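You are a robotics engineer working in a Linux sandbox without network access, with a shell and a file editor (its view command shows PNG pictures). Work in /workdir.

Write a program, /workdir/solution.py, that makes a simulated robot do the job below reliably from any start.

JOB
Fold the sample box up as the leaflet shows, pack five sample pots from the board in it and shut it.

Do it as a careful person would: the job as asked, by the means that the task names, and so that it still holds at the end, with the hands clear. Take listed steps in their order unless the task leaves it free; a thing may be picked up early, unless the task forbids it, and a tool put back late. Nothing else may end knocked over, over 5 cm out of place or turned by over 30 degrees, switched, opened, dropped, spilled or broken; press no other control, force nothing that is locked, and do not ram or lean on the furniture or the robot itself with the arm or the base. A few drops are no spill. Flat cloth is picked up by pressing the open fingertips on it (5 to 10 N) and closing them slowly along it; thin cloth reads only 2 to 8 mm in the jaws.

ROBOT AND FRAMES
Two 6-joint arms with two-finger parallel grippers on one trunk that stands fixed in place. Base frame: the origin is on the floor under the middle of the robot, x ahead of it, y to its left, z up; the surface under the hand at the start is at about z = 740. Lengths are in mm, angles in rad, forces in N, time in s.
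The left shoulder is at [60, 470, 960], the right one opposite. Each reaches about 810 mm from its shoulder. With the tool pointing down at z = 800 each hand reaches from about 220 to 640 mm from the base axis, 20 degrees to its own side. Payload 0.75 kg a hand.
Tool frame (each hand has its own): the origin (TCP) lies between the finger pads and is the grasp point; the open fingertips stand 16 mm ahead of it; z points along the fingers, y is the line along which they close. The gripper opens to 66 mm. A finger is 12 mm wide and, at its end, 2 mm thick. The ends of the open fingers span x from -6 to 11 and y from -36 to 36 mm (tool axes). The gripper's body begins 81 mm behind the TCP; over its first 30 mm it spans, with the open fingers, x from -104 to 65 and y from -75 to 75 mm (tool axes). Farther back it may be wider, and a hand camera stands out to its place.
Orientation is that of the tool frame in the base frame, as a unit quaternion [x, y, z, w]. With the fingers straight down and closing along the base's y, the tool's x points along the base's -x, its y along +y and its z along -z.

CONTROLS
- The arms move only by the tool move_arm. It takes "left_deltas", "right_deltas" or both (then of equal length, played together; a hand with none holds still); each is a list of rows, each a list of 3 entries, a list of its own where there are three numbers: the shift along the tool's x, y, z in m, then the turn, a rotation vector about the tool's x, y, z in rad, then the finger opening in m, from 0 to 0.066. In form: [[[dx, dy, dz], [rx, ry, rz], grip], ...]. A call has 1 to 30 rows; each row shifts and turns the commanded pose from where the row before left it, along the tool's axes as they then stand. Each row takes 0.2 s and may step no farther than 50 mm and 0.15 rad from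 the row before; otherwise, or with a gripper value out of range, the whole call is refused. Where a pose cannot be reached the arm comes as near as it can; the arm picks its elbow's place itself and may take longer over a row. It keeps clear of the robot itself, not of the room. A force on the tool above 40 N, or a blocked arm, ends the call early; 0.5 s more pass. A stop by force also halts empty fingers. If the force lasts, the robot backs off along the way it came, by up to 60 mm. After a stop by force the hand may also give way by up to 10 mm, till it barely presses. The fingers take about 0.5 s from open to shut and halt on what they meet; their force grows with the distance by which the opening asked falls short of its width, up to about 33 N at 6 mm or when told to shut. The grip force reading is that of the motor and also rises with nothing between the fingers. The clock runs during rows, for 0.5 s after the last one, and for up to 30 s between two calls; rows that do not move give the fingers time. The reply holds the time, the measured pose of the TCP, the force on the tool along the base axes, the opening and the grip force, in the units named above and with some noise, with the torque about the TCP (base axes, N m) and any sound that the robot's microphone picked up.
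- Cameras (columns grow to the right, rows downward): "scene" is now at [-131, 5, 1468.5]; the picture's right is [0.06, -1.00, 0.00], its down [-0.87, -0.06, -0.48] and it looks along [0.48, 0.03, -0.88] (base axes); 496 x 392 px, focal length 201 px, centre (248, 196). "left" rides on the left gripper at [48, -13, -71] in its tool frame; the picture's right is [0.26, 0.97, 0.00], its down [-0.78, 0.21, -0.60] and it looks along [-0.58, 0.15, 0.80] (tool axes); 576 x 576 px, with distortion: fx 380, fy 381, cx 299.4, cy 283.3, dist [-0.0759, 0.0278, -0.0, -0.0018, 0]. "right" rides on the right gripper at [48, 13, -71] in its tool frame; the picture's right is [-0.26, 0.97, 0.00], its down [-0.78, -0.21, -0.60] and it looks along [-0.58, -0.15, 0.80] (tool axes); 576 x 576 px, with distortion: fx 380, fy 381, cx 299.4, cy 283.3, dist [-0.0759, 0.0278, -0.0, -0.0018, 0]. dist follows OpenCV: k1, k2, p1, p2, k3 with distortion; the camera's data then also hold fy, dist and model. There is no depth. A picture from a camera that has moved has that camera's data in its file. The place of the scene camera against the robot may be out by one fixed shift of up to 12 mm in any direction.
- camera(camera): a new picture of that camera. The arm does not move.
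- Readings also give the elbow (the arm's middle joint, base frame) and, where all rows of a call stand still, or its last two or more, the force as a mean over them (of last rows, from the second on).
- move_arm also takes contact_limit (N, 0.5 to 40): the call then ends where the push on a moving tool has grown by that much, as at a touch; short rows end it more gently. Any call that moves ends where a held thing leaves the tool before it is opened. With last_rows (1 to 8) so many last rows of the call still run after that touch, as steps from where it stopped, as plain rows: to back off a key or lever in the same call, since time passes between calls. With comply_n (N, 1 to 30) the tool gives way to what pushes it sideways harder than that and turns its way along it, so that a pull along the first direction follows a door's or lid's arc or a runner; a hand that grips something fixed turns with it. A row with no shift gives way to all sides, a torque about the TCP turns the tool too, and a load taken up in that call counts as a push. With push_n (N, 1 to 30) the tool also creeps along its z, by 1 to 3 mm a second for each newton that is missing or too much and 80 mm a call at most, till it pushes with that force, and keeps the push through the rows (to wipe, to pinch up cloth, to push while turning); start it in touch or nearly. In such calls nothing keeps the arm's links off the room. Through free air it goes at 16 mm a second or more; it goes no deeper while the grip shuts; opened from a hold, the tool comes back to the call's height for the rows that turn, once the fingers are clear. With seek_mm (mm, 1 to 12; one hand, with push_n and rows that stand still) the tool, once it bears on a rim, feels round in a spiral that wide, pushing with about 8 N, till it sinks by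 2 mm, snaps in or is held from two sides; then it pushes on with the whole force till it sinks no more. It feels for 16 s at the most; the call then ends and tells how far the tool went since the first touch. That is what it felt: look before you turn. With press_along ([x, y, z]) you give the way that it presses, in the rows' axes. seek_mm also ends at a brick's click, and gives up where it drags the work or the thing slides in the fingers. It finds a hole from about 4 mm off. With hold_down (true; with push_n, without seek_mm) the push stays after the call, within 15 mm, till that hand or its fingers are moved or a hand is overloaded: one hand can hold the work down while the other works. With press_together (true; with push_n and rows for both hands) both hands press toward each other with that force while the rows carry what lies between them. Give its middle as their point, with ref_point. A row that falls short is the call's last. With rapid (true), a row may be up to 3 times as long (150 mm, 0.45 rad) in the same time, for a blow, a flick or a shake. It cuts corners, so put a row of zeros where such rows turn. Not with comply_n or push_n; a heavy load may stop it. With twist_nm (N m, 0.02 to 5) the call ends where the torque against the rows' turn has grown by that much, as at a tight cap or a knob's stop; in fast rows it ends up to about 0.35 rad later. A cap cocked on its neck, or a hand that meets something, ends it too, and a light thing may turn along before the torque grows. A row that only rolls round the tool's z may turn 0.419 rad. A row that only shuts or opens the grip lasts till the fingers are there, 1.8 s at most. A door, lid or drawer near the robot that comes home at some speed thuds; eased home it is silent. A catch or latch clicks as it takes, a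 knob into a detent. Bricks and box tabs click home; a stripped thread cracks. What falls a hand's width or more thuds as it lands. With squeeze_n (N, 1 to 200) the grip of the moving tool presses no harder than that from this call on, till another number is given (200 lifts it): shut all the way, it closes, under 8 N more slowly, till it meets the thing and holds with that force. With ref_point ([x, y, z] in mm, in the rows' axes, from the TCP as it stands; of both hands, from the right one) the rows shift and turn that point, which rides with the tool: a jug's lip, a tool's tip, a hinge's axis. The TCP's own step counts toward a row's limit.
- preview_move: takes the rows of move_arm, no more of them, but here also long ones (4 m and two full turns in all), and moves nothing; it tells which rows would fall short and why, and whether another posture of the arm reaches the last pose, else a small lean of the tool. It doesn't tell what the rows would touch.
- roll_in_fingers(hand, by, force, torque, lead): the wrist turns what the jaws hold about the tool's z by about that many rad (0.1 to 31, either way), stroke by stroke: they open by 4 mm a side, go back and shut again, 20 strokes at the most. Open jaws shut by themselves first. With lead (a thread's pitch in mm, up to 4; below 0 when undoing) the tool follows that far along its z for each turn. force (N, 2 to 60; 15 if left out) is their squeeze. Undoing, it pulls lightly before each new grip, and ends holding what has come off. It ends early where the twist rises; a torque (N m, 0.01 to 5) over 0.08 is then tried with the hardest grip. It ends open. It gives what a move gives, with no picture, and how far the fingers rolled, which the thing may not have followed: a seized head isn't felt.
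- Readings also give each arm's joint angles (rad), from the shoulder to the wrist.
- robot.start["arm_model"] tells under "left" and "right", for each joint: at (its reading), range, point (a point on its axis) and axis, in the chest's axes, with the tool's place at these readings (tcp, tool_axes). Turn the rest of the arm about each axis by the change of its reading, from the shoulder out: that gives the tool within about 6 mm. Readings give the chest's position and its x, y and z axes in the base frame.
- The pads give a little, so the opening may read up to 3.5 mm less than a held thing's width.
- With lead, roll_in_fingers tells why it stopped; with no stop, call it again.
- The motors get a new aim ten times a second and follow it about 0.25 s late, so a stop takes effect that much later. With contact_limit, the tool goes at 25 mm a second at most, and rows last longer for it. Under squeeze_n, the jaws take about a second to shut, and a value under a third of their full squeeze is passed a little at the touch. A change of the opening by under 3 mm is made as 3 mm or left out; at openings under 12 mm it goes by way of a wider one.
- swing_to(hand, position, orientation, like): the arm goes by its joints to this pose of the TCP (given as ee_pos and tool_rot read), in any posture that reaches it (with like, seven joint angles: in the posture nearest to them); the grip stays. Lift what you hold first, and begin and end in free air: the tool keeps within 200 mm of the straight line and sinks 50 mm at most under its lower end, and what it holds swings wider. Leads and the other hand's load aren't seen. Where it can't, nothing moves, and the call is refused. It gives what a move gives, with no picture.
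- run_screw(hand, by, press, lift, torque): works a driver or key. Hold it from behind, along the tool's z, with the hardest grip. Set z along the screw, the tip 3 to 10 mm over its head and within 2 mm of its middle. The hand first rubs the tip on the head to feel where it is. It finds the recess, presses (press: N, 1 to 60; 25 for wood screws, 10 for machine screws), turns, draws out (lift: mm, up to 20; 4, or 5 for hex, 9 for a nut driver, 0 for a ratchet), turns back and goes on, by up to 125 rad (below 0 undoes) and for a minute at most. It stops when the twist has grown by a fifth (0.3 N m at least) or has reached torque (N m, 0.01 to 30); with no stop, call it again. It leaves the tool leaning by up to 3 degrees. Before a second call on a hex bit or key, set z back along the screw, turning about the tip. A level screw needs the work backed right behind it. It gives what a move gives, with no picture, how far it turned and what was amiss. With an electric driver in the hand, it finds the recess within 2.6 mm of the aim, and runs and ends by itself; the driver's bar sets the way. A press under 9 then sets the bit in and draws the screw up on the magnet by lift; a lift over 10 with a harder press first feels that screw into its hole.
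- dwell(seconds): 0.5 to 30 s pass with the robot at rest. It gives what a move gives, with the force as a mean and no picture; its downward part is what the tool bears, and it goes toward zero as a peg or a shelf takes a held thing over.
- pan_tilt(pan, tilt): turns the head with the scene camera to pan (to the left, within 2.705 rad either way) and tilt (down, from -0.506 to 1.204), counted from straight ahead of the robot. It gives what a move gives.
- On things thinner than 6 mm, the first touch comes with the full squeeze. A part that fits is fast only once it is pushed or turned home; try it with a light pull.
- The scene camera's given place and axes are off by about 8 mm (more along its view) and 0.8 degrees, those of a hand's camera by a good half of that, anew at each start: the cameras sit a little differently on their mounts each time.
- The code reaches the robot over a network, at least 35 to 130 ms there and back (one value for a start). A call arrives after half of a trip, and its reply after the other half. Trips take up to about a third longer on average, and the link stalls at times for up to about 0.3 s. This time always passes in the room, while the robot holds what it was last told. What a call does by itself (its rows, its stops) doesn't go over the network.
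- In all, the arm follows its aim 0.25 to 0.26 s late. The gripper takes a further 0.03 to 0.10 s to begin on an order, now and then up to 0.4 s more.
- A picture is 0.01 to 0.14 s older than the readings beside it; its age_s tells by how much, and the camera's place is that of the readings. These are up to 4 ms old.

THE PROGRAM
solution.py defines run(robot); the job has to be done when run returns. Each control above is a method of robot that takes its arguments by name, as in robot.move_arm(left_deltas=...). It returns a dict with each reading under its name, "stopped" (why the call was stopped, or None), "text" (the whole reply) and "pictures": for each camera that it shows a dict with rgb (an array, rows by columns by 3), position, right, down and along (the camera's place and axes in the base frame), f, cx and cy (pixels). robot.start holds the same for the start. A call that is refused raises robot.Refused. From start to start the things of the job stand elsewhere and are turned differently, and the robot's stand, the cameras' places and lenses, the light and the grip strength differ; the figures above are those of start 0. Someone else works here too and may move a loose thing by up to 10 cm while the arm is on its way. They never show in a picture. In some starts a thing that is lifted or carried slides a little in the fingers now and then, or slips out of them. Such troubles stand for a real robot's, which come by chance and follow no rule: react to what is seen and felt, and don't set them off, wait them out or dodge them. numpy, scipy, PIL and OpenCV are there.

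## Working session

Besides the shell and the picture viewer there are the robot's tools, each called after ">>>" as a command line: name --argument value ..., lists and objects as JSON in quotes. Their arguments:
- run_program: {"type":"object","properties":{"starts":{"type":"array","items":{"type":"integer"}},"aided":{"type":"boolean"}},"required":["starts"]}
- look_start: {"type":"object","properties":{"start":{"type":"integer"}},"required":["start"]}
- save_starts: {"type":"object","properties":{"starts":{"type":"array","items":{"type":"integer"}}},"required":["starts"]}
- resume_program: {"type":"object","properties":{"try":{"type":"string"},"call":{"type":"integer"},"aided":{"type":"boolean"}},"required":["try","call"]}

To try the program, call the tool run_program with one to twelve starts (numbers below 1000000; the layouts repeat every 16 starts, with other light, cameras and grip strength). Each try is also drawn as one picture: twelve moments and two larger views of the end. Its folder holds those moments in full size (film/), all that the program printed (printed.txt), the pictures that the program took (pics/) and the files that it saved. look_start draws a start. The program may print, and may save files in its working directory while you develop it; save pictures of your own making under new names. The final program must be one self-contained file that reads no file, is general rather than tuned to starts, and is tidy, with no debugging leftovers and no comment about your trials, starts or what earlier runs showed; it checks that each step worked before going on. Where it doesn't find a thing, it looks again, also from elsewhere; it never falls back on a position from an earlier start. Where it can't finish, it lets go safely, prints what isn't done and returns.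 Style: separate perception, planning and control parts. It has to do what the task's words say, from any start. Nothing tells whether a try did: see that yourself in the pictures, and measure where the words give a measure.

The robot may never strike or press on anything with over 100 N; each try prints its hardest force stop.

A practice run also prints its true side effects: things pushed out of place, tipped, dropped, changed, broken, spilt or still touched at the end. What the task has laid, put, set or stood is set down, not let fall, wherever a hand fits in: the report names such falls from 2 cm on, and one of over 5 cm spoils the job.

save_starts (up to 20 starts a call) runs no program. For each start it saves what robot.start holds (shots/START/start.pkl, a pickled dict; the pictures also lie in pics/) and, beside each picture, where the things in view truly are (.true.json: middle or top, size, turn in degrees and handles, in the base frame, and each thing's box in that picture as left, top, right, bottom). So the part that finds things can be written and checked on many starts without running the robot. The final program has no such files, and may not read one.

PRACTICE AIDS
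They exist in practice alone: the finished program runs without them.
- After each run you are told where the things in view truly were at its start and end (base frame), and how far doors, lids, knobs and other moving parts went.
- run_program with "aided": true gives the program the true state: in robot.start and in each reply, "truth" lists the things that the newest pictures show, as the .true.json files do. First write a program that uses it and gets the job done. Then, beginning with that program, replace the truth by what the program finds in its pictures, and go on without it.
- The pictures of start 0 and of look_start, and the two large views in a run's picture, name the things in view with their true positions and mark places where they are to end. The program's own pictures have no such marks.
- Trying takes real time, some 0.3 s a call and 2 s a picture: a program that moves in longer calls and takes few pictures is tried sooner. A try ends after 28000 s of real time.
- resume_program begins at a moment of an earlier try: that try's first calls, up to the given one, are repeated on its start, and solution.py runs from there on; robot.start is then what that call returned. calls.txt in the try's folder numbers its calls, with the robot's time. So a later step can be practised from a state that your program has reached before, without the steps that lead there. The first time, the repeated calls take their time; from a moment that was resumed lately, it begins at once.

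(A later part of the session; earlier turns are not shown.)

```bash
cd /workdir && sed -n 1,440p src/c_plan.py
```

```text
# ======================================================================================================================
# Planning: room for the arms
# ======================================================================================================================

WRIST_REACH, BODY_MARGIN, HAND_MARGIN, FINGER_MARGIN, AMPLE = 597.0, 8.0, 14.0, 2.0, 20.0


def joint_room(joints):
    """For each posture, how far it is from the ends of the arm's range, in mm at the hand."""
    ends = np.minimum(joints - JOINT_RANGE[:, 0], JOINT_RANGE[:, 1] - joints).min(-1)
    upper = np.linalg.norm(UPPER_ARM)
    bend = joints[..., 2] - np.arctan2(UPPER_ARM[0], UPPER_ARM[2])
    stretch = np.sqrt(upper ** 2 + FOREARM ** 2 + 2 * upper * FOREARM * np.cos(bend))
    return np.minimum(200 * (ends - 0.09), WRIST_REACH - stretch)


def ball_room(balls, world, touching=(), leading=()):
    """For each posture, the mm that hand and forearm have to spare, but for panels that the fingers touch or lead along."""
    clear = np.where(ON_FINGER, np.inf, balls[..., 2] - TABLE_Z - CARD)
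    for solid in world.fixtures():
        clear = np.minimum(clear, solid.distance(balls))
    near = np.full_like(clear, np.inf)
    for name, solid in [*world.box.raised_solids().items(), *enumerate(world.contents())]:
        if name not in leading:
            near = np.minimum(near, np.where(ON_FINGER & (name in touching), np.inf, solid.distance(balls)))
    clear, near = clear - BALL_RADII, near - BALL_RADII
    return np.where(ON_FINGER, 3 * (np.minimum(clear, near) - FINGER_MARGIN),
                    np.minimum(clear - BODY_MARGIN, 3 * (near - 2 * FINGER_MARGIN))).min(-1)


def room_between(balls, others):
    """For each posture of one arm, the mm to spare from all the postures of the other."""
    centres, radii = others.reshape(-1, 3), np.tile(BALL_RADII, others[..., 0, 0].size)
    gaps = np.min([cKDTree(centres[radii == radius]).query(balls)[0] - radius for radius in np.unique(radii)], axis=0)
    return (gaps - BALL_RADII).min(-1) - HAND_MARGIN


def park_joints(hand):
    waist = 40.0 if hand == 'left' else 0.0
    return solve_arm(hand, SHOULDER[hand] + vectors(200 * cosd(waist), 200 * sind(waist), 80), hand_rot(waist + 90))


def plan_travel(hand, start, goal, gap, world, others, laden=False):
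    """Joint angles along a free way between two postures, lifting the arm as far as needed."""
    def spare(joints):
        arm = Arm(hand, joints)
        balls = arm.balls(gap)
        rooms = [ball_room(balls, world), room_between(balls, others)]
        if laden:
            solids = [TABLE, *world.fixtures(), *world.box.solids().values()]
            rooms += [solid.distance(arm.tcp + arm.rot @ PADS) - 1.5 * POT_RADIUS for solid in solids]
        return np.min(rooms, axis=0)

    def lifted(joints, by):
        return joints - by * np.eye(6)[1]

    needed, park = min(6.0, spare(np.array([start, goal])).min() - 1), park_joints(hand)
    lifts = sorted(itertools.product((0, 0.12, 0.25, 0.4, 0.6), repeat=2), key=sum)
    routes = [[lifted(start, a), lifted(goal, b)] for a, b in lifts]
    routes += [[lifted(start, a), np.r_[start[0], park[1:3], start[3:]], np.r_[goal[0], park[1:3], goal[3:]], lifted(goal, b)]
               for a, b in lifts]
    for route in routes:
        if spare(polyline([start, *route, goal], 0.06)).min() >= needed:
            return polyline([start, *route, goal], 0.17)[1:]
    raise Trouble(f'there is no free way for the {hand} arm')


def leaning(hand, points, lean, roll):
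    """Fingers down, the wrist leaning toward the arm's shoulder."""
    x, y, _ = np.moveaxis(SHOULDER[hand] - points, -1, 0)
    return hand_rot(np.degrees(np.arctan2(y, x)), lean) @ turn(2, roll)


def plan_view(hand, seat, points, distance, world, others, near, taken=()):
    """A posture in which the hand's camera sees most of these points, from another side than in the views already taken."""
    target = points.mean(0)
    lean, roll, factor = grid(np.arange(-30, 46, 7.5), np.arange(-180, 180, 15.0), [0.8, 1.0, 1.25]).T
    rots = leaning(hand, target, lean, roll)
    along = rots @ seat.rot[:, 2]
    tcps = target - along * (distance * factor)[:, None] - rots @ seat.origin
    joints = solve_arm(hand, tcps, rots)
    rays = unit((points - tcps[:, None]) @ rots - seat.origin)
    fingers = hand_balls(FULL_GAP)[BALL_SIDES != 0] - seat.origin
    hidden = ((fingers ** 2).sum(-1) - (rays @ fingers.T) ** 2 < (HAND_BALLS[BALL_SIDES != 0, 3] + 3) ** 2).any(-1)
    seen = ~hidden & (np.abs(rays @ seat.rot[:, :2]).max(-1) < 0.7 * rays @ seat.rot[:, 2])
    merit = (80 * seen.mean(-1) - 60 * np.hypot(along[:, 0], along[:, 1]) ** 2 - 50 * np.abs(factor - 1)
             - 4 * np.abs(joints - near).max(-1))
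    for view in taken:
        merit += 25 * np.minimum(np.linalg.norm(rots[:, :, 0] - view.carrier().rot[:, 0], axis=-1), 1.4)
    reachable = np.flatnonzero(joint_room(joints) > 5)
    balls = Arm(hand, joints[reachable]).balls(FULL_GAP)
    free = reachable[(ball_room(balls, world) > 12) & (room_between(balls, others) > 10)
                     & (balls[..., 2].min(-1) > TABLE_Z + 70)]
    return joints[free[np.argmax(merit[free])]] if len(free) else None


# ======================================================================================================================
# Planning: the strokes of each step, in the frame of the box
# ======================================================================================================================

@dataclass(eq=False)
class Way:
    """One way to do a step: named strokes, the panels that the fingers touch, and the panel angles passed through."""
    strokes: dict
    touching: tuple = ()
    stages: tuple = ({},)
    held_on: tuple = ()
    cost: float = 0.0
    frame: Frame = field(default_factory=lambda: Frame.flat(0, 0, 0))
    leading: tuple = ()
    partners: tuple = ()

    def __post_init__(self):
        self.outline = sum((s[np.unique(np.linspace(0, len(s) - 1, 4).astype(int))] for s in self.strokes.values()),
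                           next(iter(self.strokes.values()))[0]).placed(self.frame)


@dataclass
class Plan:
    """A way and the hand that takes it; for the other hand, a pose that holds the box down or a plan of its own."""
    way: Way
    hand: str
    merit: float
    hold: Stroke = None
    partner: 'Plan' = None


def on_flap(radius, angle, inward=0.0):
    """In the frame of a crease, a point of its flap."""
    return vectors(-radius * cosd(angle) + inward * sind(angle), 0, CARD / 2 + radius * sind(angle) + inward * cosd(angle))


def level_tilt(gap, clear=0.0):
    """The tilt at which one finger stands on the card and the other is so far off the table."""
    return -np.degrees(np.arcsin((CARD - clear) / gap))


def seating(flip, lean, beyond=6.0):
    """One finger comes down on the table beyond a flap's edge, and the hand rocks onto the other, behind the crease."""
    outer = vectors(BEHIND - FULL_GAP, 0, 0)
    rots = hand_rot(0, level_tilt(FULL_GAP) + np.array([-SEAT_ROCK, 0, SEAT_ROCK, SEAT_ROCK]), lean, flip)
    above = np.r_[vectors(-beyond, 0, [75, 45, 22, 12, 7]), ramp([-beyond, 0, 7], 7 * Z, 4)]
    return {'descend': Stroke.of_tip(outer + above, rots[0], FULL_GAP, -flip),
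            'outer seat': Stroke.of_tip(outer, rots[0], FULL_GAP, -flip),
            'inner seat': Stroke.of_tip(vectors(BEHIND, 0, CARD), rots[1:], FULL_GAP, flip, force=-SEAT_PUSH * Z)}


def pumping(length, flip, lean, lifts):
    """The outer finger takes the flap by its edge, and the hand rocks on the inner one to lift it.

    The flap keeps a part of each lift, so that the next one, from the next of these angles, takes it higher."""
    strokes = {}
    for number, start in enumerate(lifts):
        anchors = vectors((4 if number else BEHIND) - np.interp(RISES, [4, 22], [0, 2]), 0, CARD)
        to_edge = on_flap(length, start + RISES, -CARD / 2) - anchors
        slopes, width = np.degrees(np.arctan2(to_edge[:, 2], -to_edge[:, 0])), np.linalg.norm(to_edge, axis=1)
        tilts = slopes - slopes[0] + level_tilt(width[0], TIP_CLEAR + start / 15)
        gaps = width * cosd(slopes - tilts)
        closing = np.r_[FULL_GAP, ramp(FULL_GAP, gaps[0], 5), [gaps[0]] * 3]
        opening = np.minimum(gaps[-1] + 3 + 5 * np.arange(9), FULL_GAP)
        strokes[f'pinch {number}'] = Stroke.of_tip(
            anchors[0], hand_rot(0, level_tilt(closing, TIP_CLEAR + (start + closing - gaps[0]) / 15), lean, flip), closing, flip,
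            np.where(closing > gaps[0], closing, gaps[0] - OVERCLOSE), (3, 0, -15.5))
        rock = Stroke.of_tip(anchors, hand_rot(0, tilts, lean, flip), gaps, flip, gaps[0] - OVERCLOSE / 2, (3, 0, -19))
        ease = Stroke.of_tip(anchors[-1], hand_rot(0, np.linspace(tilts[-1], 2, 9), lean, flip), opening, flip)
        strokes.update({f'rock {number}': rock, f'ease {number}': (rock[[-1, -1]] + ease).pushing(LIGHT_PUSH)})
    return strokes


def firming(hand, crease):
    """The force to add through a rock: an arm that lifts an edge toward itself tends to lose its footing."""
    away = np.clip(0.15 + 3 * unit(crease.into(SHOULDER[hand]))[0], 0, 1)
    return away * vectors(5, 0, np.interp(RISES, [22, 36], [-6, 0])) @ crease.rot.T


def forking(length, flip, lean):
    """From the end of the prising, one finger goes under the lifted flap, the other comes down on it, and they shut."""
    tilt, gap, depth = -30.0, 34.0, 20.0
    upward, across = vectors(sind(tilt), 0, cosd(tilt)), vectors(cosd(tilt), 0, -sind(tilt))
    beside = on_flap(length, 19, -CARD / 2) - 3 * across
    under = beside - upward * (beside[2] - 3) / upward[2]
    share, rot = np.linspace(0, 1, 9)[1:], hand_rot(0, tilt, lean, flip)
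    fork = Stroke.of_tip(np.linspace(vectors(4 - FULL_GAP, 0, 9), under, 9)[1:],
                         hand_rot(0, 4 + (tilt - 4) * share, lean, flip), FULL_GAP + (gap - FULL_GAP) * share ** 2, -flip)
    inner = on_flap(length - depth, np.array([28, 28, 39, 50, 60, 60, 60]), CARD / 2)
    meet = Stroke.of_tip(np.linspace(under + across * gap, inner[0], 6)[1:-1], rot, np.linspace(gap, 14, 6)[1:-1], flip)
    shut = Stroke.of_tip(inner, rot, [14, 14, 10, 6, CARD, CARD, CARD], flip, [14, 14, 10, 6, 0, 0, 0])
    return {'fork': fork, 'shut': meet + shut}, length - depth


def swinging(radius, start, end, flip, lean, gap=0.0):
    angles = ramp(start, end, 6)
    return Stroke.of_tip(on_flap(radius, angles), hand_rot(0, angles - 90, lean, flip), gap)


def creasing(start, behind, points, overclose, flip, lean):
    """With a standing flap between the fingers, one goes down behind it and the other presses it over by these points."""
    anchor, push = vectors(behind, 0, CARD), -18 * Z
    over = Stroke.of_tip(anchor + 10 * Z, hand_rot(0, 3, lean, flip), FULL_GAP, flip)
    to_flap = np.r_[vectors([-64], 0, [3]), points - anchor]
    gaps = np.linalg.norm(to_flap, axis=1)
    crease = Stroke.of_tip(anchor, hand_rot(0, np.degrees(np.arctan2(to_flap[:, 2], -to_flap[:, 0])), lean, flip), gaps, flip,
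                           gaps - overclose, push)
    part = Stroke.of_tip(np.linspace(start, anchor + 10 * Z, 7)[1:], hand_rot(0, np.linspace(-15, 3, 7)[1:], lean, flip),
                         np.minimum(np.linspace(0, 80, 7)[1:], FULL_GAP), flip)
    return {'part': part, 'anchor': over.shifted(-10 * Z), 'crease': crease,
            'leave': replace(crease, grip=gaps + 4)[np.r_[-1, len(gaps) - 1:0:-2]].pushing(LIGHT_PUSH) + over + over.onward(70 * Z, 20)}


SEAT_ROCK, SEAT_PUSH, SEAT_LEVER, TIP_CLEAR, BEHIND = 2.2, 12.0, 56.0, 0.4, 7.0
PUMP, OVERCLOSE, SWING, EAR_PEAK, LIGHT_PUSH = 43.0, 11.0, 128.0, 147.0, -10 * Z
FLAP_PEAKS = {'left side': 158.0, 'right side': 158.0, 'left lid wing': 172.0,
              'right lid wing': 172.0, 'lid flap': 116.0}
FLAP_LIFTS, RISES = (0, 17), np.r_[np.linspace(0, 2.1, 5), 3, 4.5, ramp(4.5, PUMP, 3.5)]
LEANS = (0, -12, 12, -24, 24)


def rest_angle(peak):
    """Where a crease springs back to."""
    return 0.65 * (peak - 11)


@functools.cache
def flap_ways(name):
    """Ways to fold a flap while its parent lies flat."""
    panel, peak, ways = PANELS[name], FLAP_PEAKS[name], []
    angles, swing = ramp(70, peak, 8), min(peak, SWING)
    points = np.r_[vectors([-14], 0, [17]), on_flap(np.linspace(24, 30, len(angles)), angles, -CARD / 2)]
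    for along, flip, lean in itertools.product((0, -22, 22), (1, -1), LEANS):
        fork, radius = forking(panel.length, flip, lean)
        strokes = {**seating(flip, lean), **pumping(panel.length, flip, lean, FLAP_LIFTS), **fork,
                   'fold': swinging(radius, 60, swing, flip, lean), 'return': swinging(radius, swing, rest_angle(swing), flip, lean)}
        if peak > swing:
            strokes.update(creasing(on_flap(radius, rest_angle(swing)), 46, points, 0, flip, lean))
        else:
            opened = strokes['return'][[-1] * 3].opened(34)
            strokes['leave'] = opened + opened.onward(-60 * opened.rot[0, :, 2], 20)
        ways.append(Way(strokes, (name,), ({name: 60}, {name: swing}), (), abs(along) / 8 + lean ** 2 / 45,
                        panel.frame @ Frame.flat(0, along, 0)))
    return tuple(ways)


@functools.cache
def ear_ways(name):
    """One finger stands inside the ear, and the other comes round it from outside and takes the ear along.

    The first sweep keeps the finger flat on the ear, so that it cannot push the side wall over and jam the ear."""
    ear, side = PANELS[name], PANELS[PANELS[name].parent]
    outward, onward = -side.frame.rot[:, 0], -ear.frame.rot[:, 0]
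    corner, push = vectors(side.crease[0], ear.crease[1], CARD), -16 * Z

    def beside_ear(radius, angle, clear):
        radius, angle, clear = (np.reshape(value, (-1, 1)) for value in (radius, angle, clear))
        return (corner + radius * (cosd(angle) * onward - sind(angle) * outward)
                + clear * (sind(angle) * onward + cosd(angle) * outward))

    def sweeping(radius, start, end, least, flip):
        angles = np.r_[[start] * 3, ramp(start, end, 7)]
        anchor = beside_ear(radius, end, -CARD / 2)[0]
        outer = beside_ear(np.maximum(radius * cosd(end - angles), least), angles, np.r_[28, 20, 13, np.linspace(7, 0, len(angles) - 3)])
        x, y, _ = (anchor - outer).T
        gaps = np.minimum(np.hypot(x, y), FULL_GAP)
        return Stroke.of_tip(anchor, hand_rot(np.degrees(np.arctan2(y, x)), np.interp(gaps, [5, 40], [0, 4]), 0, flip), gaps, flip)

    ways = []
    for flip in (1, -1):
        sweeps = [sweeping(*sweep, flip) for sweep in EAR_SWEEPS]
        strokes = {'descend': sweeps[0][[0] * 3].shifted(vectors(0, 0, [75, 45, 15]))}
        for number, (sweep, onward_sweep) in enumerate(zip(sweeps, sweeps[1:] + [None])):
            back = sweep[[-1, -1, -2, -3, -4, -5, -6, -8, -10, 1, 0, 0]].pushing(LIGHT_PUSH)
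            if onward_sweep:
                above = Stroke.of_tip(np.linspace(sweep.tip[0], onward_sweep.tip[0], 5) + 10 * Z, Slerp([0, 4], Rotation.from_matrix(
                    [sweep.rot[0], onward_sweep.rot[0]]))(range(5)).as_matrix(), FULL_GAP, flip)
            else:
                above = back.onward(70 * Z, 18).pushing(0)
            strokes.update({f'anchor {number}': sweep[0], f'return {number}': back + above,
                            f'sweep {number}': (sweep + sweep[[-1] * 2].shut()).pushing(push)})
        ways.append(Way(strokes, (name, ear.parent), tuple({name: angle} for angle in (0, 60, EAR_PEAK))))
    return tuple(ways)


EAR_SWEEPS = ((47, 0, 56, 26), (40, 26, 110, 30), (50, 58, EAR_PEAK, 30))
FRONT = ('front wall', 'wall top', 'inner wall', 'left front ear', 'right front ear')
SIDES = ('left side', 'right side')
LID = ('back wall', 'lid', 'left lid wing', 'right lid wing', 'lid flap')
ROLLED, TWIST_TILT = dict.fromkeys(FRONT + SIDES, 90.0), -52.0


def raising(flip, lean):
    """The edge of the inner wall is bent up a little; the outer finger goes under it and lifts the front wall by it.

    The finger keeps to a circle that holds the three panels taut."""
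    def outer(points, tilts=-45):
        return Stroke.of_tip(points, hand_rot(0, tilts, lean, flip), FULL_GAP, -flip)

    bending = {**seating(flip, lean), **pumping(PANELS['wall top'].length + PANELS['inner wall'].length, flip, lean, FLAP_LIFTS[:1])}
    under = (outer(np.linspace((-109, 0, 6), (-111, 0, 5), 8), np.linspace(-4, -45, 8))
             + outer(polyline([(-105, 0, 5), (-99, 0, 5.5), (-87, 0, 9)], 6.5)))
    slopes, sink = ramp(1, 86, 5), outer(on_flap(88, ramp(86, 27, 9)))
    return {**{name: stroke.shifted(-PANELS['front wall'].length * X) for name, stroke in bending.items()},
            'stand': under + outer(on_flap(np.interp(slopes, [15, 86], [87, 90]), slopes)), 'sink': sink,
            'enter': sink[[-1] * 4].shifted(np.outer([-70, -45, -20, 0], sink.rot[-1, :, 2]))}


def twisting(flip, lean):
    """The fingers hold inner wall and wall top flat between them, so that only the crease at their tips can give."""
    wall, tilt = TWIST_TILT + 90, TWIST_TILT
    hinge, rot = on_flap(PANELS['front wall'].length, wall), hand_rot(0, tilt, lean, flip)
    gaps, tilts = np.r_[ramp(44, 6, 7), 3, 3, 3], ramp(tilt, tilt + 90, 6)
    insert = Stroke.of_tip(on_flap(ramp(86, PANELS['front wall'].length, 8), wall), rot, 44)
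    twist = Stroke.of_tip(hinge, hand_rot(0, tilts, lean, flip), CARD, 0, 0)
    shares = np.linspace(0, 1, 9)[1:]
    part = Stroke.of_tip(on_flap(49 - 4 * shares, wall, -CARD / 2 - 6 * shares), hand_rot(0, tilt + 50 * (1 - shares), lean, flip),
                         np.minimum(130 * shares, FULL_GAP), -flip)
    return {'clamp': insert + Stroke.of_tip(hinge, rot, gaps, 0, gaps * (gaps > CARD)), 'twist': twist,
            'part': twist[np.flatnonzero(tilts > tilt + 46)[::-1]] + part}


def rolling(flip, lean):
    """The outer finger backs the front wall, the inner one takes the inner wall down, and both squeeze it home."""
    walls = ramp(TWIST_TILT + 85, 90, 7)
    rear = Stroke.of_tip(on_flap(45.5, walls, -CARD / 2), hand_rot(0, TWIST_TILT, lean, flip), FULL_GAP, -flip,
                         force=np.outer(walls / 90, 3 * X))

    def outside(heights, tilts, gaps, grips, inward, down):
        return Stroke.of_tip(vectors(-CARD / 2, 0, heights), hand_rot(0, tilts, lean, flip), gaps, -flip, grips,
                             vectors(inward, 0, np.negative(down)))

    gaps, tilts, heights, down = polyline([(FULL_GAP, TWIST_TILT, 47, 0), (22, -45, 47, 0), (22, -25, 46, 8), (23, -3, 45, 10),
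                                           (35, -3, 38, 5), (36, 2, 28, 5), (36, 2, 9, 3)], 4).T
    closing = np.r_[ramp(36, 10, 2), 10, 10, 10]
    opened = outside(12, [4, 2, 0], 34, 34, 0, 0)
    return {'rear': rear, 'roll': outside(heights, tilts, gaps, gaps, 3, down),
            'squeeze': outside(9, np.interp(closing, [10, 26], [-1, 2]), closing, np.minimum(closing, 2 * closing - 26), 3, 3),
            'shear': outside(9, np.r_[ramp(-2, 7, 1.5), 7, 7], 10, 0, 3, 6),
            'regrip': outside(9, [6, 3, 0, -3, -3, -3, -3, -3], [14] * 4 + [10] * 4, [14] * 4 + [0] * 4, 0, 0),
            'leave': opened + opened.onward(70 * Z, 20)}


@functools.cache
def front_ways():
    """Ways to raise the front wall and to roll it over the ears."""
    ways = []
    for along, flip, lean in itertools.product((0, -18, 18), (1, -1), LEANS[:3]):
        strokes = {**raising(flip, lean), **twisting(flip, lean), **rolling(flip, lean)}
        ways.append(Way(strokes, FRONT, ({}, {'front wall': 45}, {'front wall': 75}, ROLLED), ('rear of base',), abs(along) / 8 + abs(lean) / 3,
                        PANELS['front wall'].frame @ Frame.flat(0, along, 0), FRONT))
    return tuple(ways)


@functools.cache
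def wall_ways(name, angle=80.0):
    """Ways to take hold of a side wall that stands at about this angle, and to leave it upright."""
    ways = []
    for along, flip, lean in itertools.product((0, -30, 30), (1, -1), (0, -20, 20, -34, 34)):
        descend = Stroke.of_tip(on_flap(30, angle) + vectors(0, 0, [60, 35, 15, 0]), hand_rot(0, angle - 90, lean, flip), 40)
        upright = swinging(30, angle, 90 if angle == 90 else 97, flip, lean)
        opened = upright[[-1] * 3].opened(34)
        strokes = {'descend': descend, 'hold': descend[[-1] * 4].opened(0),
                   'leave': upright + upright[[-1] * 3] + opened + opened.onward(60 * Z, 20)}
        ways.append(Way(strokes, (name,), cost=abs(along) / 8 + abs(lean) / 3, frame=PANELS[name].frame @ Frame.flat(0, along, 0)))
    return tuple(ways)


@functools.cache
def drag_ways():
    """Ways to drag the flat blank with a fingertip."""
    ways = []
    for heading, y in itertools.product(range(0, 360, 45), (30, 60)):
        descend = Stroke.of_tip(vectors(0, y, CARD + np.array([170, 120, 70, 40, 20, 10])), hand_rot(heading))
        ways.append(Way({'descend': descend, 'hold': descend[-1].shifted(-10 * Z), 'leave': descend[:1:-1]}))
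    return tuple(ways)


def grip_ways(box):
    """Sets of ways to move the box: one for each side wall that stands, or else the ways to drag it."""
    angle = 90.0 if box.angles['front wall'] > 50 else 80.0
    return [wall_ways(name, angle) for name in SIDES if box.angles[name] > 50] or [drag_ways()]


def on_lid(wall, lid):
    """The frame that takes points of the flat lid to where they are at these angles of back wall and lid."""
    return PANELS['back wall'].folded(wall) @ PANELS['lid'].folded(lid)


@functools.cache
def back_ways(wall, lid):
    """Ways to raise the back wall from these angles by a wing of the lid, which swivels between the fingertips.

    The base tips up less readily when it is held down on its floor than on the top of the front wall."""
    ways, walls = [], np.r_[wall, ramp(wall, max(BACK_PEAK - lid, wall + 8), 4)]
    stages = [{'back wall': min(angle, 90), 'lid': lid + max(angle - 90, 0)} for angle in walls]
    for (held_on, cost), side, flip, leans in itertools.product(((('middle of base',), 0), (FRONT[:3], 14)), (1, -1), (1, -1),
                                                                ((0, 38), (20, 44), (-20, 38))):
        pivots = np.array([on_lid(*stage.values()).out([side * PANELS['lid'].outline[0, 0], 210, 30]) for stage in stages])
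        rise = Stroke.of_pads(pivots, hand_rot(180, 0, np.interp(walls + lid, [0, BACK_PEAK], leans), flip))
        sink = rise[::-1][:int((walls > walls[-1] / 2).sum())]
        opened = sink[[-1] * 3].opened(34)
        strokes = {'descend': rise[[0] * 4].opened(40).shifted(np.outer([-70, -45, -20, 0], rise.rot[0, :, 2])),
                   'hold': rise[[0] * 4], 'rise': rise[1:], 'sink': sink,
                   'leave': opened + opened.onward(-60 * opened.rot[0, :, 2], 20)}
        ways.append(Way(strokes, (), (stages[0], stages[len(stages) // 2], stages[-1]), held_on, cost + abs(leans[0]) / 10, leading=LID))
    return tuple(ways)


def lid_top(slope, along):
    """A point on the outside of the lid, so far from its hinge, while the back wall stands."""
    return vectors(0, 74 - along * cosd(slope) + CARD / 2 * sind(slope), 50.7 + along * sind(slope) + CARD / 2 * cosd(slope))


@functools.cache
def tuck_ways():
    """Ways for the hand in front: it keeps the box from sliding, then takes the lid by its edge and tucks the flap in."""
    ways = []
    for (tilt, gap, inmost), flip, lean in itertools.product(((-25, 35, 104), (-15, 40, 97)), (1, -1), (0, -15, 15, -28, 28)):
        def fork(points, tilts=tilt):
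            return Stroke.of_tip(points, hand_rot(90, tilts, lean, flip), gap, flip)

        edge = inmost + 26
        around = polyline([(0, -84, 38), (0, -102, 60), (0, -102, 150), (0, -24, 178)], 14)
        slopes = ramp(50, 25, 2.5)
        pressed = fork(lid_top(np.array([7, 5, 3.5, 2, 1, 0.5]), 128))
        strokes = {'descend': fork(polyline([(0, -92, 110), (0, -86, 38), (0, -77, 36)], 15), -38),
                   'around': fork(around, np.interp(range(len(around)), [3, 9], [-38, tilt])),
                   'take': fork(np.r_[[(0, -16, 164)], lid_top(slopes, edge - (slopes - 25) / 5)]),
                   'push': fork(lid_top(np.linspace(25, 21, 9), np.linspace(edge, inmost, 9))),
                   'tuck': fork(lid_top(ramp(21, 11, 2), inmost + np.array([0, 0, 1, 2, 3]))),
                   'slip': fork(lid_top(np.linspace(11, 9, 6), np.linspace(inmost + 6, 128, 6))),
                   'press': pressed, 'leave': pressed.onward(20 * Z, 4) + pressed.shifted(20 * Z).onward(60 * Z, 20)}
        ways.append(Way(strokes, FRONT, ({'back wall': 90, 'lid': 65},), cost=abs(lean) / 5, leading=LID))
    return tuple(ways)


@functools.cache
def lid_ways():
    """Ways for the hand behind: one finger sweeps back wall and lid over, and the other ends as a stop behind the wall.

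    The lid is bent from low down, so that the wall stands before the wings come down on the ears."""
```

```bash
cd /workdir && sed -n 440,870p src/c_plan.py
```

```text
    The lid is bent from low down, so that the wall stands before the wings come down on the ears."""
    ways, walls = [], ramp(40, 90, 5)
    rising = np.r_[vectors(0, [235, 225, 210], [100, 102, 105]), vectors(0, 74 + 170 * cosd(walls), CARD / 2 + 170 * sind(walls))]
    sliding, bending = ramp(rising[-1], (0, 75.5, 87), 14), ramp((0, 75.5, 87), (0, 33, 85), 5)
    points = np.r_[rising, sliding, bending]
    tilts = np.r_[np.full(len(rising), 20), np.linspace(20, 42, len(sliding) + 1)[1:], np.full(len(bending), 42)]
    gaps = np.r_[np.linspace(20, FULL_GAP, len(rising)), np.full(len(sliding) + len(bending), FULL_GAP)]
    behind = vectors(0, [79, 76, 74, 73.5], 40)
    _, across, up = (lid_top(28, 54) - behind).T
    for flip, lean in itertools.product((1, -1), (0, -15, 15, -28, 28)):
        sweep = Stroke.of_tip(points, hand_rot(90, tilts, lean, flip), gaps, -flip)
        stop = Stroke.of_tip(behind, hand_rot(90, np.degrees(np.arctan2(up, -across)), lean, flip), np.hypot(across, up), flip)
        strokes = {'descend': sweep[[0] * 5].shifted(vectors(0, 0, np.linspace(100, 0, 5))), 'sweep': sweep + stop,
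                   'leave': stop.onward(12 * Y, 4) + stop.shifted(12 * Y).onward(70 * Z, 18)}
        ways.append(Way(strokes, (), ({}, {'back wall': 90}, SHUT), cost=abs(lean) / 5, leading=LID, partners=tuck_ways()))
    return tuple(ways)


SHUT = dict.fromkeys(LID, 90.0)
BACK_PEAK = 96.0
HOLD_SPOTS = {'rear of base': grid(np.arange(-48, 49, 12), [22, 35, 48], [CARD]),
              'middle of base': grid(np.arange(-60, 61, 15), [-22, -8, 6, 20], [CARD]),
              'wall top': grid([-80, -40, 0, 40, 80], [-70.5], [52.4])}
HOLD_LEANS, HOLD_ROLLS = (0, 15, 25, 30, 35, 40, 45), np.arange(-180, 180, 30)


def hold_spots(way):
    return np.concatenate([spots for name, spots in HOLD_SPOTS.items() if name in way.held_on])


def plan_hold(hand, world, way, others):
    """The best pose in which a hand can press the box on the table while the other hand takes its way, and its room."""
    spots = hold_spots(way)
    spot, lean, roll = grid(np.arange(len(spots)), HOLD_LEANS, HOLD_ROLLS).T
    spots = spots[spot.astype(int)]
    points = world.box.frame.out(spots)
    poses = Stroke.of_tip(points, leaning(hand, points, lean, roll))
    joints = solve_arm(hand, poses.tcp, poses.rot)
    spare = np.minimum(joint_room(joints), AMPLE)
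    cost = lean / 8 + np.linalg.norm(spots, axis=1) / 40 + np.abs(joints[:, 5])
    order, best, least = np.argsort(cost - spare), (None, -np.inf), -np.inf
    order = order[spare[order] >= 0]
    for left in np.split(order, np.arange(120, len(order), 120)):
        for stage in (*way.stages, None):
            left = left[(spare[left] >= 0) & (spare[left] - cost[left] > least)]
            if len(left):
                balls = Arm(hand, joints[left]).balls(0.0)
                room = room_between(balls, others) if stage is None else ball_room(balls, world.bent(stage), way.held_on)
                spare[left] = np.minimum(spare[left], room)
        for number in left[spare[left] >= 0]:
            if spare[number] - cost[number] > least:
                best, least = (poses[int(number)], spare[number]), spare[number] - cost[number] + 1
    return best


def rim_room(world, stages):
    """The mm that the moving panels have to spare from the other things while they pass through these stages."""
    rim = np.concatenate([world.box.bent(stage).rim(25, stage) for stage in stages])
    rim = rim[rim[:, 2] > TABLE_Z + 2 * CARD]
    return min(solid.distance(rim).min() for solid in world.fixtures()) - BODY_MARGIN if len(rim) else np.inf


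def partner_room(plan, world, others):
    """The mm that the hand with this plan has to spare, from the other arm as well."""
    if plan is None:
        return -np.inf
    path = plan.way.outline.placed(world.box.frame)
    balls = Arm(plan.hand, solve_arm(plan.hand, path.tcp, path.rot)).balls(path.gap)
    return min(plan.merit + plan.way.cost, room_between(balls, others).min() + HAND_MARGIN / 2)


def choose(ways, world, enough=np.inf, hands=HANDS):
    """The best plan that these ways offer where the box now is, or the first with enough room; None if there is none."""
    ranked, box_room = [], rim_room(world, ways[0].stages)
    for way, hand in itertools.product(ways, hands) if box_room >= 0 else ():
        path = way.outline.placed(world.box.frame)
        joints = solve_arm(hand, path.tcp, path.rot)
        spare = min(joint_room(joints).min(), box_room, AMPLE, *-3 * TABLE.distance(path.tip[path.tip[:, 2] < TABLE_Z + 5]))
        if spare >= 0 and np.abs(np.diff(joints, axis=0)).max() < np.pi:
            ranked.append((spare - way.cost, spare, way, hand, joints))
    best, partners = None, {}
    for merit, spare, way, hand, joints in sorted(ranked, key=lambda entry: -entry[0]):
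        if best and (best.merit >= merit or best.merit + best.way.cost >= enough):
            break
        balls, hold = Arm(hand, joints).balls(way.outline.gap), None
        spare = min(spare, *(ball_room(balls, world.bent(stage), way.touching, way.leading).min() for stage in way.stages))
        if way.held_on and spare >= 0:
            hold, hold_room = plan_hold(OTHER[hand], world, way, balls)
            spare = min(spare, hold_room)
        if way.partners and spare >= 0:
            if hand not in partners:
                partners[hand] = choose(way.partners, world, enough, [OTHER[hand]])
            spare = min(spare, partner_room(partners[hand], world, Arm(hand, joints[-5]).balls(FULL_GAP)))
        if spare >= 0 and (not best or spare - way.cost > best.merit):
            best = Plan(way, hand, spare - way.cost, hold, partners.get(hand))
    return best


# ======================================================================================================================
# Planning: where the box has to stand for a step, and how it gets there
# ======================================================================================================================

MAP_CORNER, MAP_CELL, MAP_SIZE, MAP_HEIGHTS = np.array([-150.0, -700.0]), 5.0, np.array([250, 350]), (2, 40, 130)
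YAW_TO_MM, PASSING_ROOM, GOOD_ROOM, HOLDER_REACH, FAR_AWAY = 3.0, 14.0, 8.0, 680.0, (5000, 0, 0)
REACH_RADII, REACH_YAWS = np.arange(100, 900, 20.0), np.arange(-180, 181, 7.5)


def thinned(points, spacing):
    """One low and one high point, at most, of each square of this size."""
    points = vectors(*points[:, :2].T, np.take(MAP_HEIGHTS, points[:, 2] > 20))
    return points[np.unique(np.round(points / spacing), axis=0, return_index=True)[1]]


def place_gaps(places, place):
    """How far each of the places is from one place, with turns counted as mm."""
    return np.hypot(np.linalg.norm(places[:, :2] - place[:2], axis=1), YAW_TO_MM * wrap(places[:, 2] - place[2]))


class Floor:
    """Where on the table the box has room and can be held, and the shortest ways to there.

    It keeps to places that it can leave again once both side walls stand."""

    def __init__(self, world):
        cells = MAP_CORNER + MAP_CELL * grid(*map(np.arange, MAP_SIZE))
        layers = [np.min([solid.distance(vectors(*cells.T, TABLE_Z + height)) for solid in world.fixtures()], axis=0)
                  for height in MAP_HEIGHTS]
        self.map = np.array([layer - MAP_CELL * distance_transform_edt(layer < 0) for layer in np.reshape(layers, (-1, *MAP_SIZE))])
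        may_turn = bool(grip_ways(world.box)[0][0].touching)
        walled = world.box.bent(ROLLED).rim(20, SIDES if may_turn else ())
        self.rim = thinned(world.box.frame.into(np.r_[world.box.rim(20), walled[world.box.frame.into(walled)[:, 1] < 74]]), 14)
        here, self.step = world.box.place, 15.0 if may_turn else 6.0
        axes = [now + self.step * np.arange(min(0, np.ceil((low - now) / self.step)), max(0, (high - now) // self.step) + 1)
                for now, (low, high) in zip(here, [(280, 660), (-150, 600)])]
        axes.append(here[2] + np.arange(0, 360 if may_turn else 1, self.step / YAW_TO_MM))
        self.places, self.shape = grid(*axes), list(map(len, axes))
        self.start = int(np.argmin(np.linalg.norm(self.places - here, axis=1)))
        self.room, overhang = self.survey(self.rim, self.places)
        self.grip = np.max([self.grip_room(ways) for ways in grip_ways(world.box)], axis=0)
        self.toll = (1 + np.maximum(PASSING_ROOM - self.room, 0) / 2 + np.maximum(30 - self.room, 0) / 30 + overhang / 100
                     + np.maximum(GOOD_ROOM - self.grip, 0))
        self.explore()

    def grip_room(self, ways):
        """For each place, a guess at the room for a hand that holds the box in one of these ways."""
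        body = ways[0].outline.tip[-1] * (1, 1, 0) + vectors(*grid((-60, 0, 60), (-45, 45)).T, MAP_HEIGHTS[2])
        return np.minimum(reach_at(ways, self.places), self.survey(body, self.places)[0] - 20)

    def work_room(self, box, way, places):
        """For each place, a guess at the room that the raised panels and the hand leave in a step."""
        rim = box.frame.into(np.concatenate([box.bent(stage).rim(25, stage) for stage in way.stages]))
        wrists = way.outline.tcp - 90 * way.outline.rot[..., 2]
        return np.minimum(self.survey(thinned(rim[rim[:, 2] > 20], 20), places)[0] - BODY_MARGIN,
                          self.survey(thinned(wrists, 30), places)[0] - 35)

    def survey(self, rim, places):
        """For each place, the mm between points of the box and the other things, and how far they overhang the table."""
        rooms, overhangs = [], []
        for some in np.array_split(places, len(places) // 4000 + 1):
            points = rim[:, :2] @ np.swapaxes(turn(2, some[:, 2])[:, :2, :2], 1, 2) + some[:, None, :2]
            cells = np.clip(np.round((points - MAP_CORNER) / MAP_CELL).astype(int), 0, MAP_SIZE - 1)
            rooms.append(self.map[np.searchsorted(MAP_HEIGHTS, rim[:, 2]), cells[..., 0], cells[..., 1]].min(-1, initial=99))
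            overhangs.append((np.abs(points - TABLE.frame.origin[:2]) - TABLE.half[:2]).max((1, 2), initial=0))
        return np.concatenate(rooms), np.concatenate(overhangs)

    def explore(self):
        """Finds the ways. Where the box has too little room now, it may go only where it gets more."""
        leeway = place_gaps(self.places, self.places[self.start]) / 25 - 3
        free = np.all([room >= np.minimum(room[self.start] + leeway, 2) for room in (self.room, self.grip)], axis=0)
        nodes = np.arange(len(free)).reshape(self.shape)
        pairs = [(nodes[1:], nodes[:-1], 1), (nodes[:, 1:], nodes[:, :-1], 1), (nodes[1:, 1:], nodes[:-1, :-1], 1.4),
                 (nodes[1:, :-1], nodes[:-1, 1:], 1.4), (nodes, np.roll(nodes, 1, axis=2), 1)]
        one, other, length = (np.concatenate([np.broadcast_to(pair[i], pair[0].shape).ravel() for pair in pairs]) for i in range(3))
        kept, tolls = free[one] & free[other], self.step * length * (self.toll[one] + self.toll[other]) / 2
        links = coo_matrix((tolls[kept], (one[kept], other[kept])), (len(free),) * 2)
        self.lengths, self.before = dijkstra(links, directed=False, indices=self.start, return_predecessors=True)

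    def shun(self, place):
        self.toll += 40 * np.exp(-(place_gaps(self.places, place) / 40) ** 2)
        self.explore()

    def path_to(self, node):
        """Places from where the box is to one of the places, in as few straight legs as cost no more than that way."""
        nodes = [node]
        while nodes[0] != self.start:
            nodes.insert(0, self.before[nodes[0]])
        corners, scale = self.places[nodes], np.array([1, 1, YAW_TO_MM])
        corners[:, 2] = np.unwrap(corners[:, 2], period=360)
        path, first, tolls = [corners[:1]], 0, self.toll.reshape(self.shape)
        while first < len(nodes) - 1:
            for last in range(len(nodes) - 1, first, -1):
                leg = ramp(corners[first] * scale, corners[last] * scale, 12) / scale
                passed = map_coordinates(tolls, ((leg - self.places[0]) * scale / self.step).T, order=1, mode='grid-wrap')
                allowed = self.toll[nodes[first + 1:last + 1]]
                if passed.max() <= allowed.max() + 0.5 and (passed - 1).sum() <= (allowed - 1).sum() + 2:
                    break
            path.append(leg)
            first = last
        return np.concatenate(path)


@functools.cache
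def reach_table(ways):
    """The room that an arm has in the best of these ways, by distance and yaw of the box as seen from its shoulder."""
    places = grid(SHOULDER['left'][0] + REACH_RADII, SHOULDER['left'][1:2], REACH_YAWS)
    rots, origins = turn(2, places[:, 2:]), vectors(places[:, :1], places[:, 1:2], TABLE_Z)
    best = np.full(len(places), -40.0)
    for way in sorted(ways, key=lambda way: way.cost):
        marks, chosen = np.c_[way.outline.tcp, 200 * way.outline.rot.reshape(-1, 9)], [0]
        for _ in range(6):
            chosen.append(np.argmax(cdist(marks, marks[chosen]).min(-1)))
        poses, open_ = way.outline[sorted(chosen)], best < AMPLE - way.cost
        joints = solve_arm('left', rotate(rots[open_], poses.tcp) + origins[open_], rots[open_] @ poses.rot)
        spare = np.where(np.ptp(joints[..., 3:], axis=1).max(-1) < 3.6, joint_room(joints).min(-1), -40)
        best[open_] = np.maximum(best[open_], np.minimum(spare, 2 * AMPLE) - way.cost)
    return best.reshape(len(REACH_RADII), -1)


def reach_at(ways, places, hands=HANDS):
    """A quick guess at the merit of the best plan for each of many places of the box."""
    best = np.full(len(places), -np.inf)
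    for hand in hands:
        x, y = (places[:, :2] - SHOULDER[hand][:2]).T
        at = [(np.hypot(x, y) - REACH_RADII[0]) / np.diff(REACH_RADII)[0],
              (wrap(places[:, 2] - np.degrees(np.arctan2(y, x))) - REACH_YAWS[0]) / np.diff(REACH_YAWS)[0]]
        merit = map_coordinates(reach_table(ways), at, order=1, mode='nearest')
        if ways[0].held_on:
            spots = hold_spots(ways[0])[:, :2] @ np.swapaxes(turn(2, places[:, 2])[:, :2, :2], 1, 2) + places[:, None, :2]
            merit = np.minimum(merit, HOLDER_REACH - np.linalg.norm(spots - SHOULDER[OTHER[hand]][:2], axis=-1).min(-1))
        if ways[0].partners:
            merit = np.minimum(merit, reach_at(ways[0].partners, places, [OTHER[hand]]))
        best = np.maximum(best, merit)
    return best


def best_station(floor, world, agenda, tries=60):
    """The place of the floor from which most of the coming steps can be done. The agenda lists groups of steps in order."""
    def worth(merits):
        total, onward, merits = 0.0, True, iter(merits)
        for group in agenda:
            group = np.array([next(merits) for _ in group])
            total = total + onward * (np.clip(group / GOOD_ROOM, 0, 1) * (1 + np.clip(group, 0, AMPLE) / 100)).sum(0)
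            onward = onward & (group >= GOOD_ROOM).all(0)
        return total

    steps, nodes = sum(agenda, []), np.flatnonzero(np.isfinite(floor.lengths))
    places = floor.places[nodes]
    tolls = floor.lengths[nodes] / 1500 + sum(np.maximum(1 - room[nodes] / PASSING_ROOM, 0) for room in (floor.room, floor.grip))
    guesses, stages = [], itertools.accumulate((step.result for step in steps), Box.bent, initial=world.box)
    for step, box in zip(steps, stages):
        guesses.append(np.minimum(reach_at(step.ways(box), places), floor.work_room(box, step.ways(box)[0], places)))
    guesses = np.array(guesses)
    hopes, best, best_worth = np.where(worth(guesses) > 0, worth(guesses) - tolls, -np.inf), None, -np.inf
    for attempt in range(tries):
        at = np.argmax(hopes)
        if hopes[at] <= best_worth + attempt / tries:
            break
        merits, there = np.full(len(steps), -1.0), world.at(places[at])
        for number, step in enumerate(steps):
            hoped = np.r_[merits[:number], guesses[number:, at]]
            if worth(hoped) > worth(np.r_[merits[:number], -1, hoped[number + 1:]]):
                plan = choose(step.ways(there.box), there, AMPLE - 5)
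                merits[number] = max(plan.merit, 0.5) if plan else -1
            there = there.bent(step.result)
        if worth(merits) > 0 and worth(merits) - tolls[at] > best_worth:
            best, best_worth = nodes[at], worth(merits) - tolls[at]
        gaps = place_gaps(places, places[at])
        hopes -= (hopes[at] - worth(merits) + tolls[at]) * np.exp(-(gaps / 70) ** 2)
        hopes[gaps < 25] = -np.inf
    return best


def plan_slide(world, path):
    """The hold with which the box can be moved farthest along a path, and the part of the path that it allows."""
    best, rots = (1, np.inf, None), turn(2, path[:, 2])
    for way, hand in itertools.product(sum(grip_ways(world.box), ()), HANDS):
        held = way.strokes['hold'][-1].placed(way.frame)
        joints = solve_arm(hand, rotate(rots, held.tcp) + vectors(*path[:, :2].T, TABLE_Z), rots @ held.rot)
        spare = np.where(np.abs(np.diff(joints, axis=0, prepend=joints[:1])).max(-1) < 0.6, joint_room(joints), -1)
        if spare[:2].min() < 0 or not choose([way], world.at(path[0]), hands=[hand]):
            continue
        spare = np.minimum(spare, ball_room(Arm(hand, joints).balls(34.0), world.at(FAR_AWAY)))
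        for count in range(np.argmax(np.r_[spare, -1] < 0), 1, -1):
            merit = min(spare[:count].min(), AMPLE) - way.cost
            if (count, merit) > best[:2] and choose([way], world.at(path[count - 1]), hands=[hand]):
                best = (count, merit, Plan(way, hand, merit))
    return best[2], path[:best[0]]


def plan_station(world, agenda, snags=()):
    """A path to the best place for the coming steps, along which the box can be held all the way; or None."""
    floor = Floor(world)
    for snag in snags:
        floor.shun(snag)
    for _ in range(5):
        node = best_station(floor, world, agenda)
        if node is None:
            break
        path = rest = floor.path_to(node)
        while len(rest) > 1 and (count := len(plan_slide(world, rest)[1])) > 1:
            rest = rest[count - 1:]
        if len(rest) == 1:
            return path
        floor.shun(rest[:3][-1])
    return None


@dataclass
class Step:
    """A step of the job: the panels that it moves, the angles at which it leaves them, and the least that will do."""
    name: str
    kind: str
    panels: tuple
    result: dict
    least: dict

    def ways(self, box):
        for_panel = {'flap': flap_ways, 'ear': ear_ways, 'wall': wall_ways}
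        if self.kind in for_panel:
            return for_panel[self.kind](self.panels[0])
        if self.kind == 'back':
            return back_ways(*(4 * round(box.angles[name] / 4) for name in self.panels))
        return {'front': front_ways, 'pots': pack_ways, 'lid': lid_ways}[self.kind]()

    def doubts(self):
        """For each panel that the step moves, the most that its angle can be if the step goes wrong."""
        return {name: min(self.result[name] + 45, 112) for name in self.panels}

    def holds(self, box):
        return all(box.angles[name] >= least for name, least in self.least.items())


def flap_step(name, angle):
    return Step(name, 'flap', (name,), {name: angle}, {name: angle - 15})


FOLDING = [[flap_step(name, 86.0) for name in SIDES],
           [Step(name, 'ear', (name,), {name: 85.0, PANELS[name].parent: 80.0}, {name: 76}) for name in PANELS if 'ear' in name],
           [Step(f'{name} upright', 'wall', (name,), {name: 85.0}, {name: 78}) for name in SIDES],
           [Step('front wall', 'front', ('front wall', 'inner wall'), ROLLED, dict.fromkeys(FRONT[:3], 78))],
           [flap_step('left lid wing', 100.0), flap_step('right lid wing', 100.0), flap_step('lid flap', 66.0)],
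           [Step('back wall', 'back', ('back wall', 'lid'), {'back wall': 41.0, 'lid': 2.0}, {'back wall': 30})]]
PACKING = [[Step('pots', 'pots', (), {}, {})]]
CLOSING = [[Step('lid', 'lid', ('back wall', 'lid', 'lid flap'), SHUT, {'back wall': 80, 'lid': 80})]]


# ======================================================================================================================
# Planning: the pots
# ======================================================================================================================

POT_SPOTS = np.array([(-52, 27), (52, 27), (0, 0), (-52, -27), (52, -27)], float)
GRIP_HEADINGS, GRIP_LEANS = np.arange(-180, 180, 15.0), np.array([0.0, -12, 12, -24, 24, -34, 34])
GRIP_HEIGHT, HOVER, NEAR, RELEASE_GAP = 18.0, 80.0, 26.0, 49.0


@dataclass
class Carry:
    """A hand, the feet of a pot before and after it is carried, and the poses of the hand as seen from each."""
    hand: str
    start: np.ndarray
    goal: np.ndarray
    pick: Stroke
    place: Stroke
    merit: float


def pot_grips(gap):
    headings, leans = grid(GRIP_HEADINGS, GRIP_LEANS).T
    return Stroke.of_pads(GRIP_HEIGHT * Z, hand_rot(headings, 0, leans), gap)


@functools.cache
def pack_ways():
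    """Ways for one hand to come over the corner spots, which tell whether the box can be packed where it stands."""
    corners = vectors(*POT_SPOTS[POT_SPOTS.any(-1)].T, CARD + GRIP_HEIGHT + HOVER / 2)
    return tuple(Way({'over': Stroke.of_pads(corners, hand_rot(heading, 0, lean), RELEASE_GAP)}, cost=abs(lean) / 4)
                 for heading, lean in itertools.product(range(0, 360, 45), LEANS[:3]))


def rate_grips(hand, foot, gap, world):
    """The merit of each grip on a pot that stands here, by heading and lean."""
    grips = pot_grips(gap).shifted(foot)
    joints = solve_arm(hand, grips.tcp + np.linspace(0, HOVER, 3)[:, None, None] * Z, grips.rot)
    spare = np.where(np.ptp(joints, axis=0).max(-1) < 1, joint_room(joints).min(0), -1)
    reached = spare >= 0
    if reached.any():
        spare[reached] = np.minimum(spare[reached], ball_room(Arm(hand, joints[:, reached]).balls(gap), world).min(0))
    merit = np.where(spare >= 0, np.minimum(spare, AMPLE) - np.abs(joints[0, :, 5]), -np.inf)
    return merit.reshape(len(GRIP_HEADINGS), -1) - np.abs(GRIP_LEANS) / 4


def plan_carry(hand, world, start, goal):
    """The pot keeps upright if the hand leans alike at both ends."""
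    world = world.without(start)
    picks, places = rate_grips(hand, start, FULL_GAP, world), rate_grips(hand, goal, RELEASE_GAP, world)
    merits = np.minimum(picks.max(0), places.max(0))
    lean = int(np.argmax(merits))
    pick, place = (int(np.argmax(rated[:, lean])) * len(GRIP_LEANS) + lean for rated in (picks, places))
    return Carry(hand, start, goal, pot_grips(FULL_GAP)[pick], pot_grips(RELEASE_GAP)[place], merits[lean])


def plan_packing(world):
    """The next carry: of a pot into the box, or else to a free place where the arm nearer to the box can take it over."""
    def distance(hand, point):
        return np.linalg.norm(point[:2] - SHOULDER[hand][:2])

    free = [world.box.frame.out([*spot, CARD]) for spot in POT_SPOTS
            if all(np.linalg.norm(spot - taken) > 2 * POT_RADIUS + 3 for taken in world.packed)]
    near, far = sorted(HANDS, key=lambda hand: distance(hand, world.box.frame.origin))
    pots, fallback = sorted(world.pots, key=lambda pot: distance(near, pot)), []
    for hand, pot in itertools.product((near, far), pots):
        for goal in sorted(free, key=lambda goal: -distance(OTHER[hand], goal)):
            fallback.append(plan_carry(hand, world, pot, goal))
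            if fallback[-1].merit >= GOOD_ROOM:
                return fallback[-1]
    solids = [*world.things()[1:], *world.box.solids().values()]
    stops = [world.foot(x, y) for x, y in grid(np.arange(270, 600, 25.0), np.arange(-200, 250, 25.0))]
    stops = [stop for stop in stops if min(solid.distance(stop + 10 * Z) for solid in solids) > 2.6 * POT_RADIUS
             and np.ptp([world.foot(*stop[:2] + 1.3 * POT_RADIUS * way)[2] for way in grid((-1, 1), (-1, 1))]) == 0]
    for stop in sorted(stops, key=lambda stop: max(distance(hand, stop) for hand in HANDS))[:12] if pots else ():
        onward = max((plan_carry(near, world, stop, goal).merit for goal in free), default=-np.inf)
        relay = plan_carry(far, world, pots[0], stop)
        fallback.append(replace(relay, merit=min(relay.merit, onward)))
        if fallback[-1].merit >= GOOD_ROOM:
            break
    best = max(fallback, key=lambda carry: carry.merit, default=None)
    return best if best and np.isfinite(best.merit) else None
```

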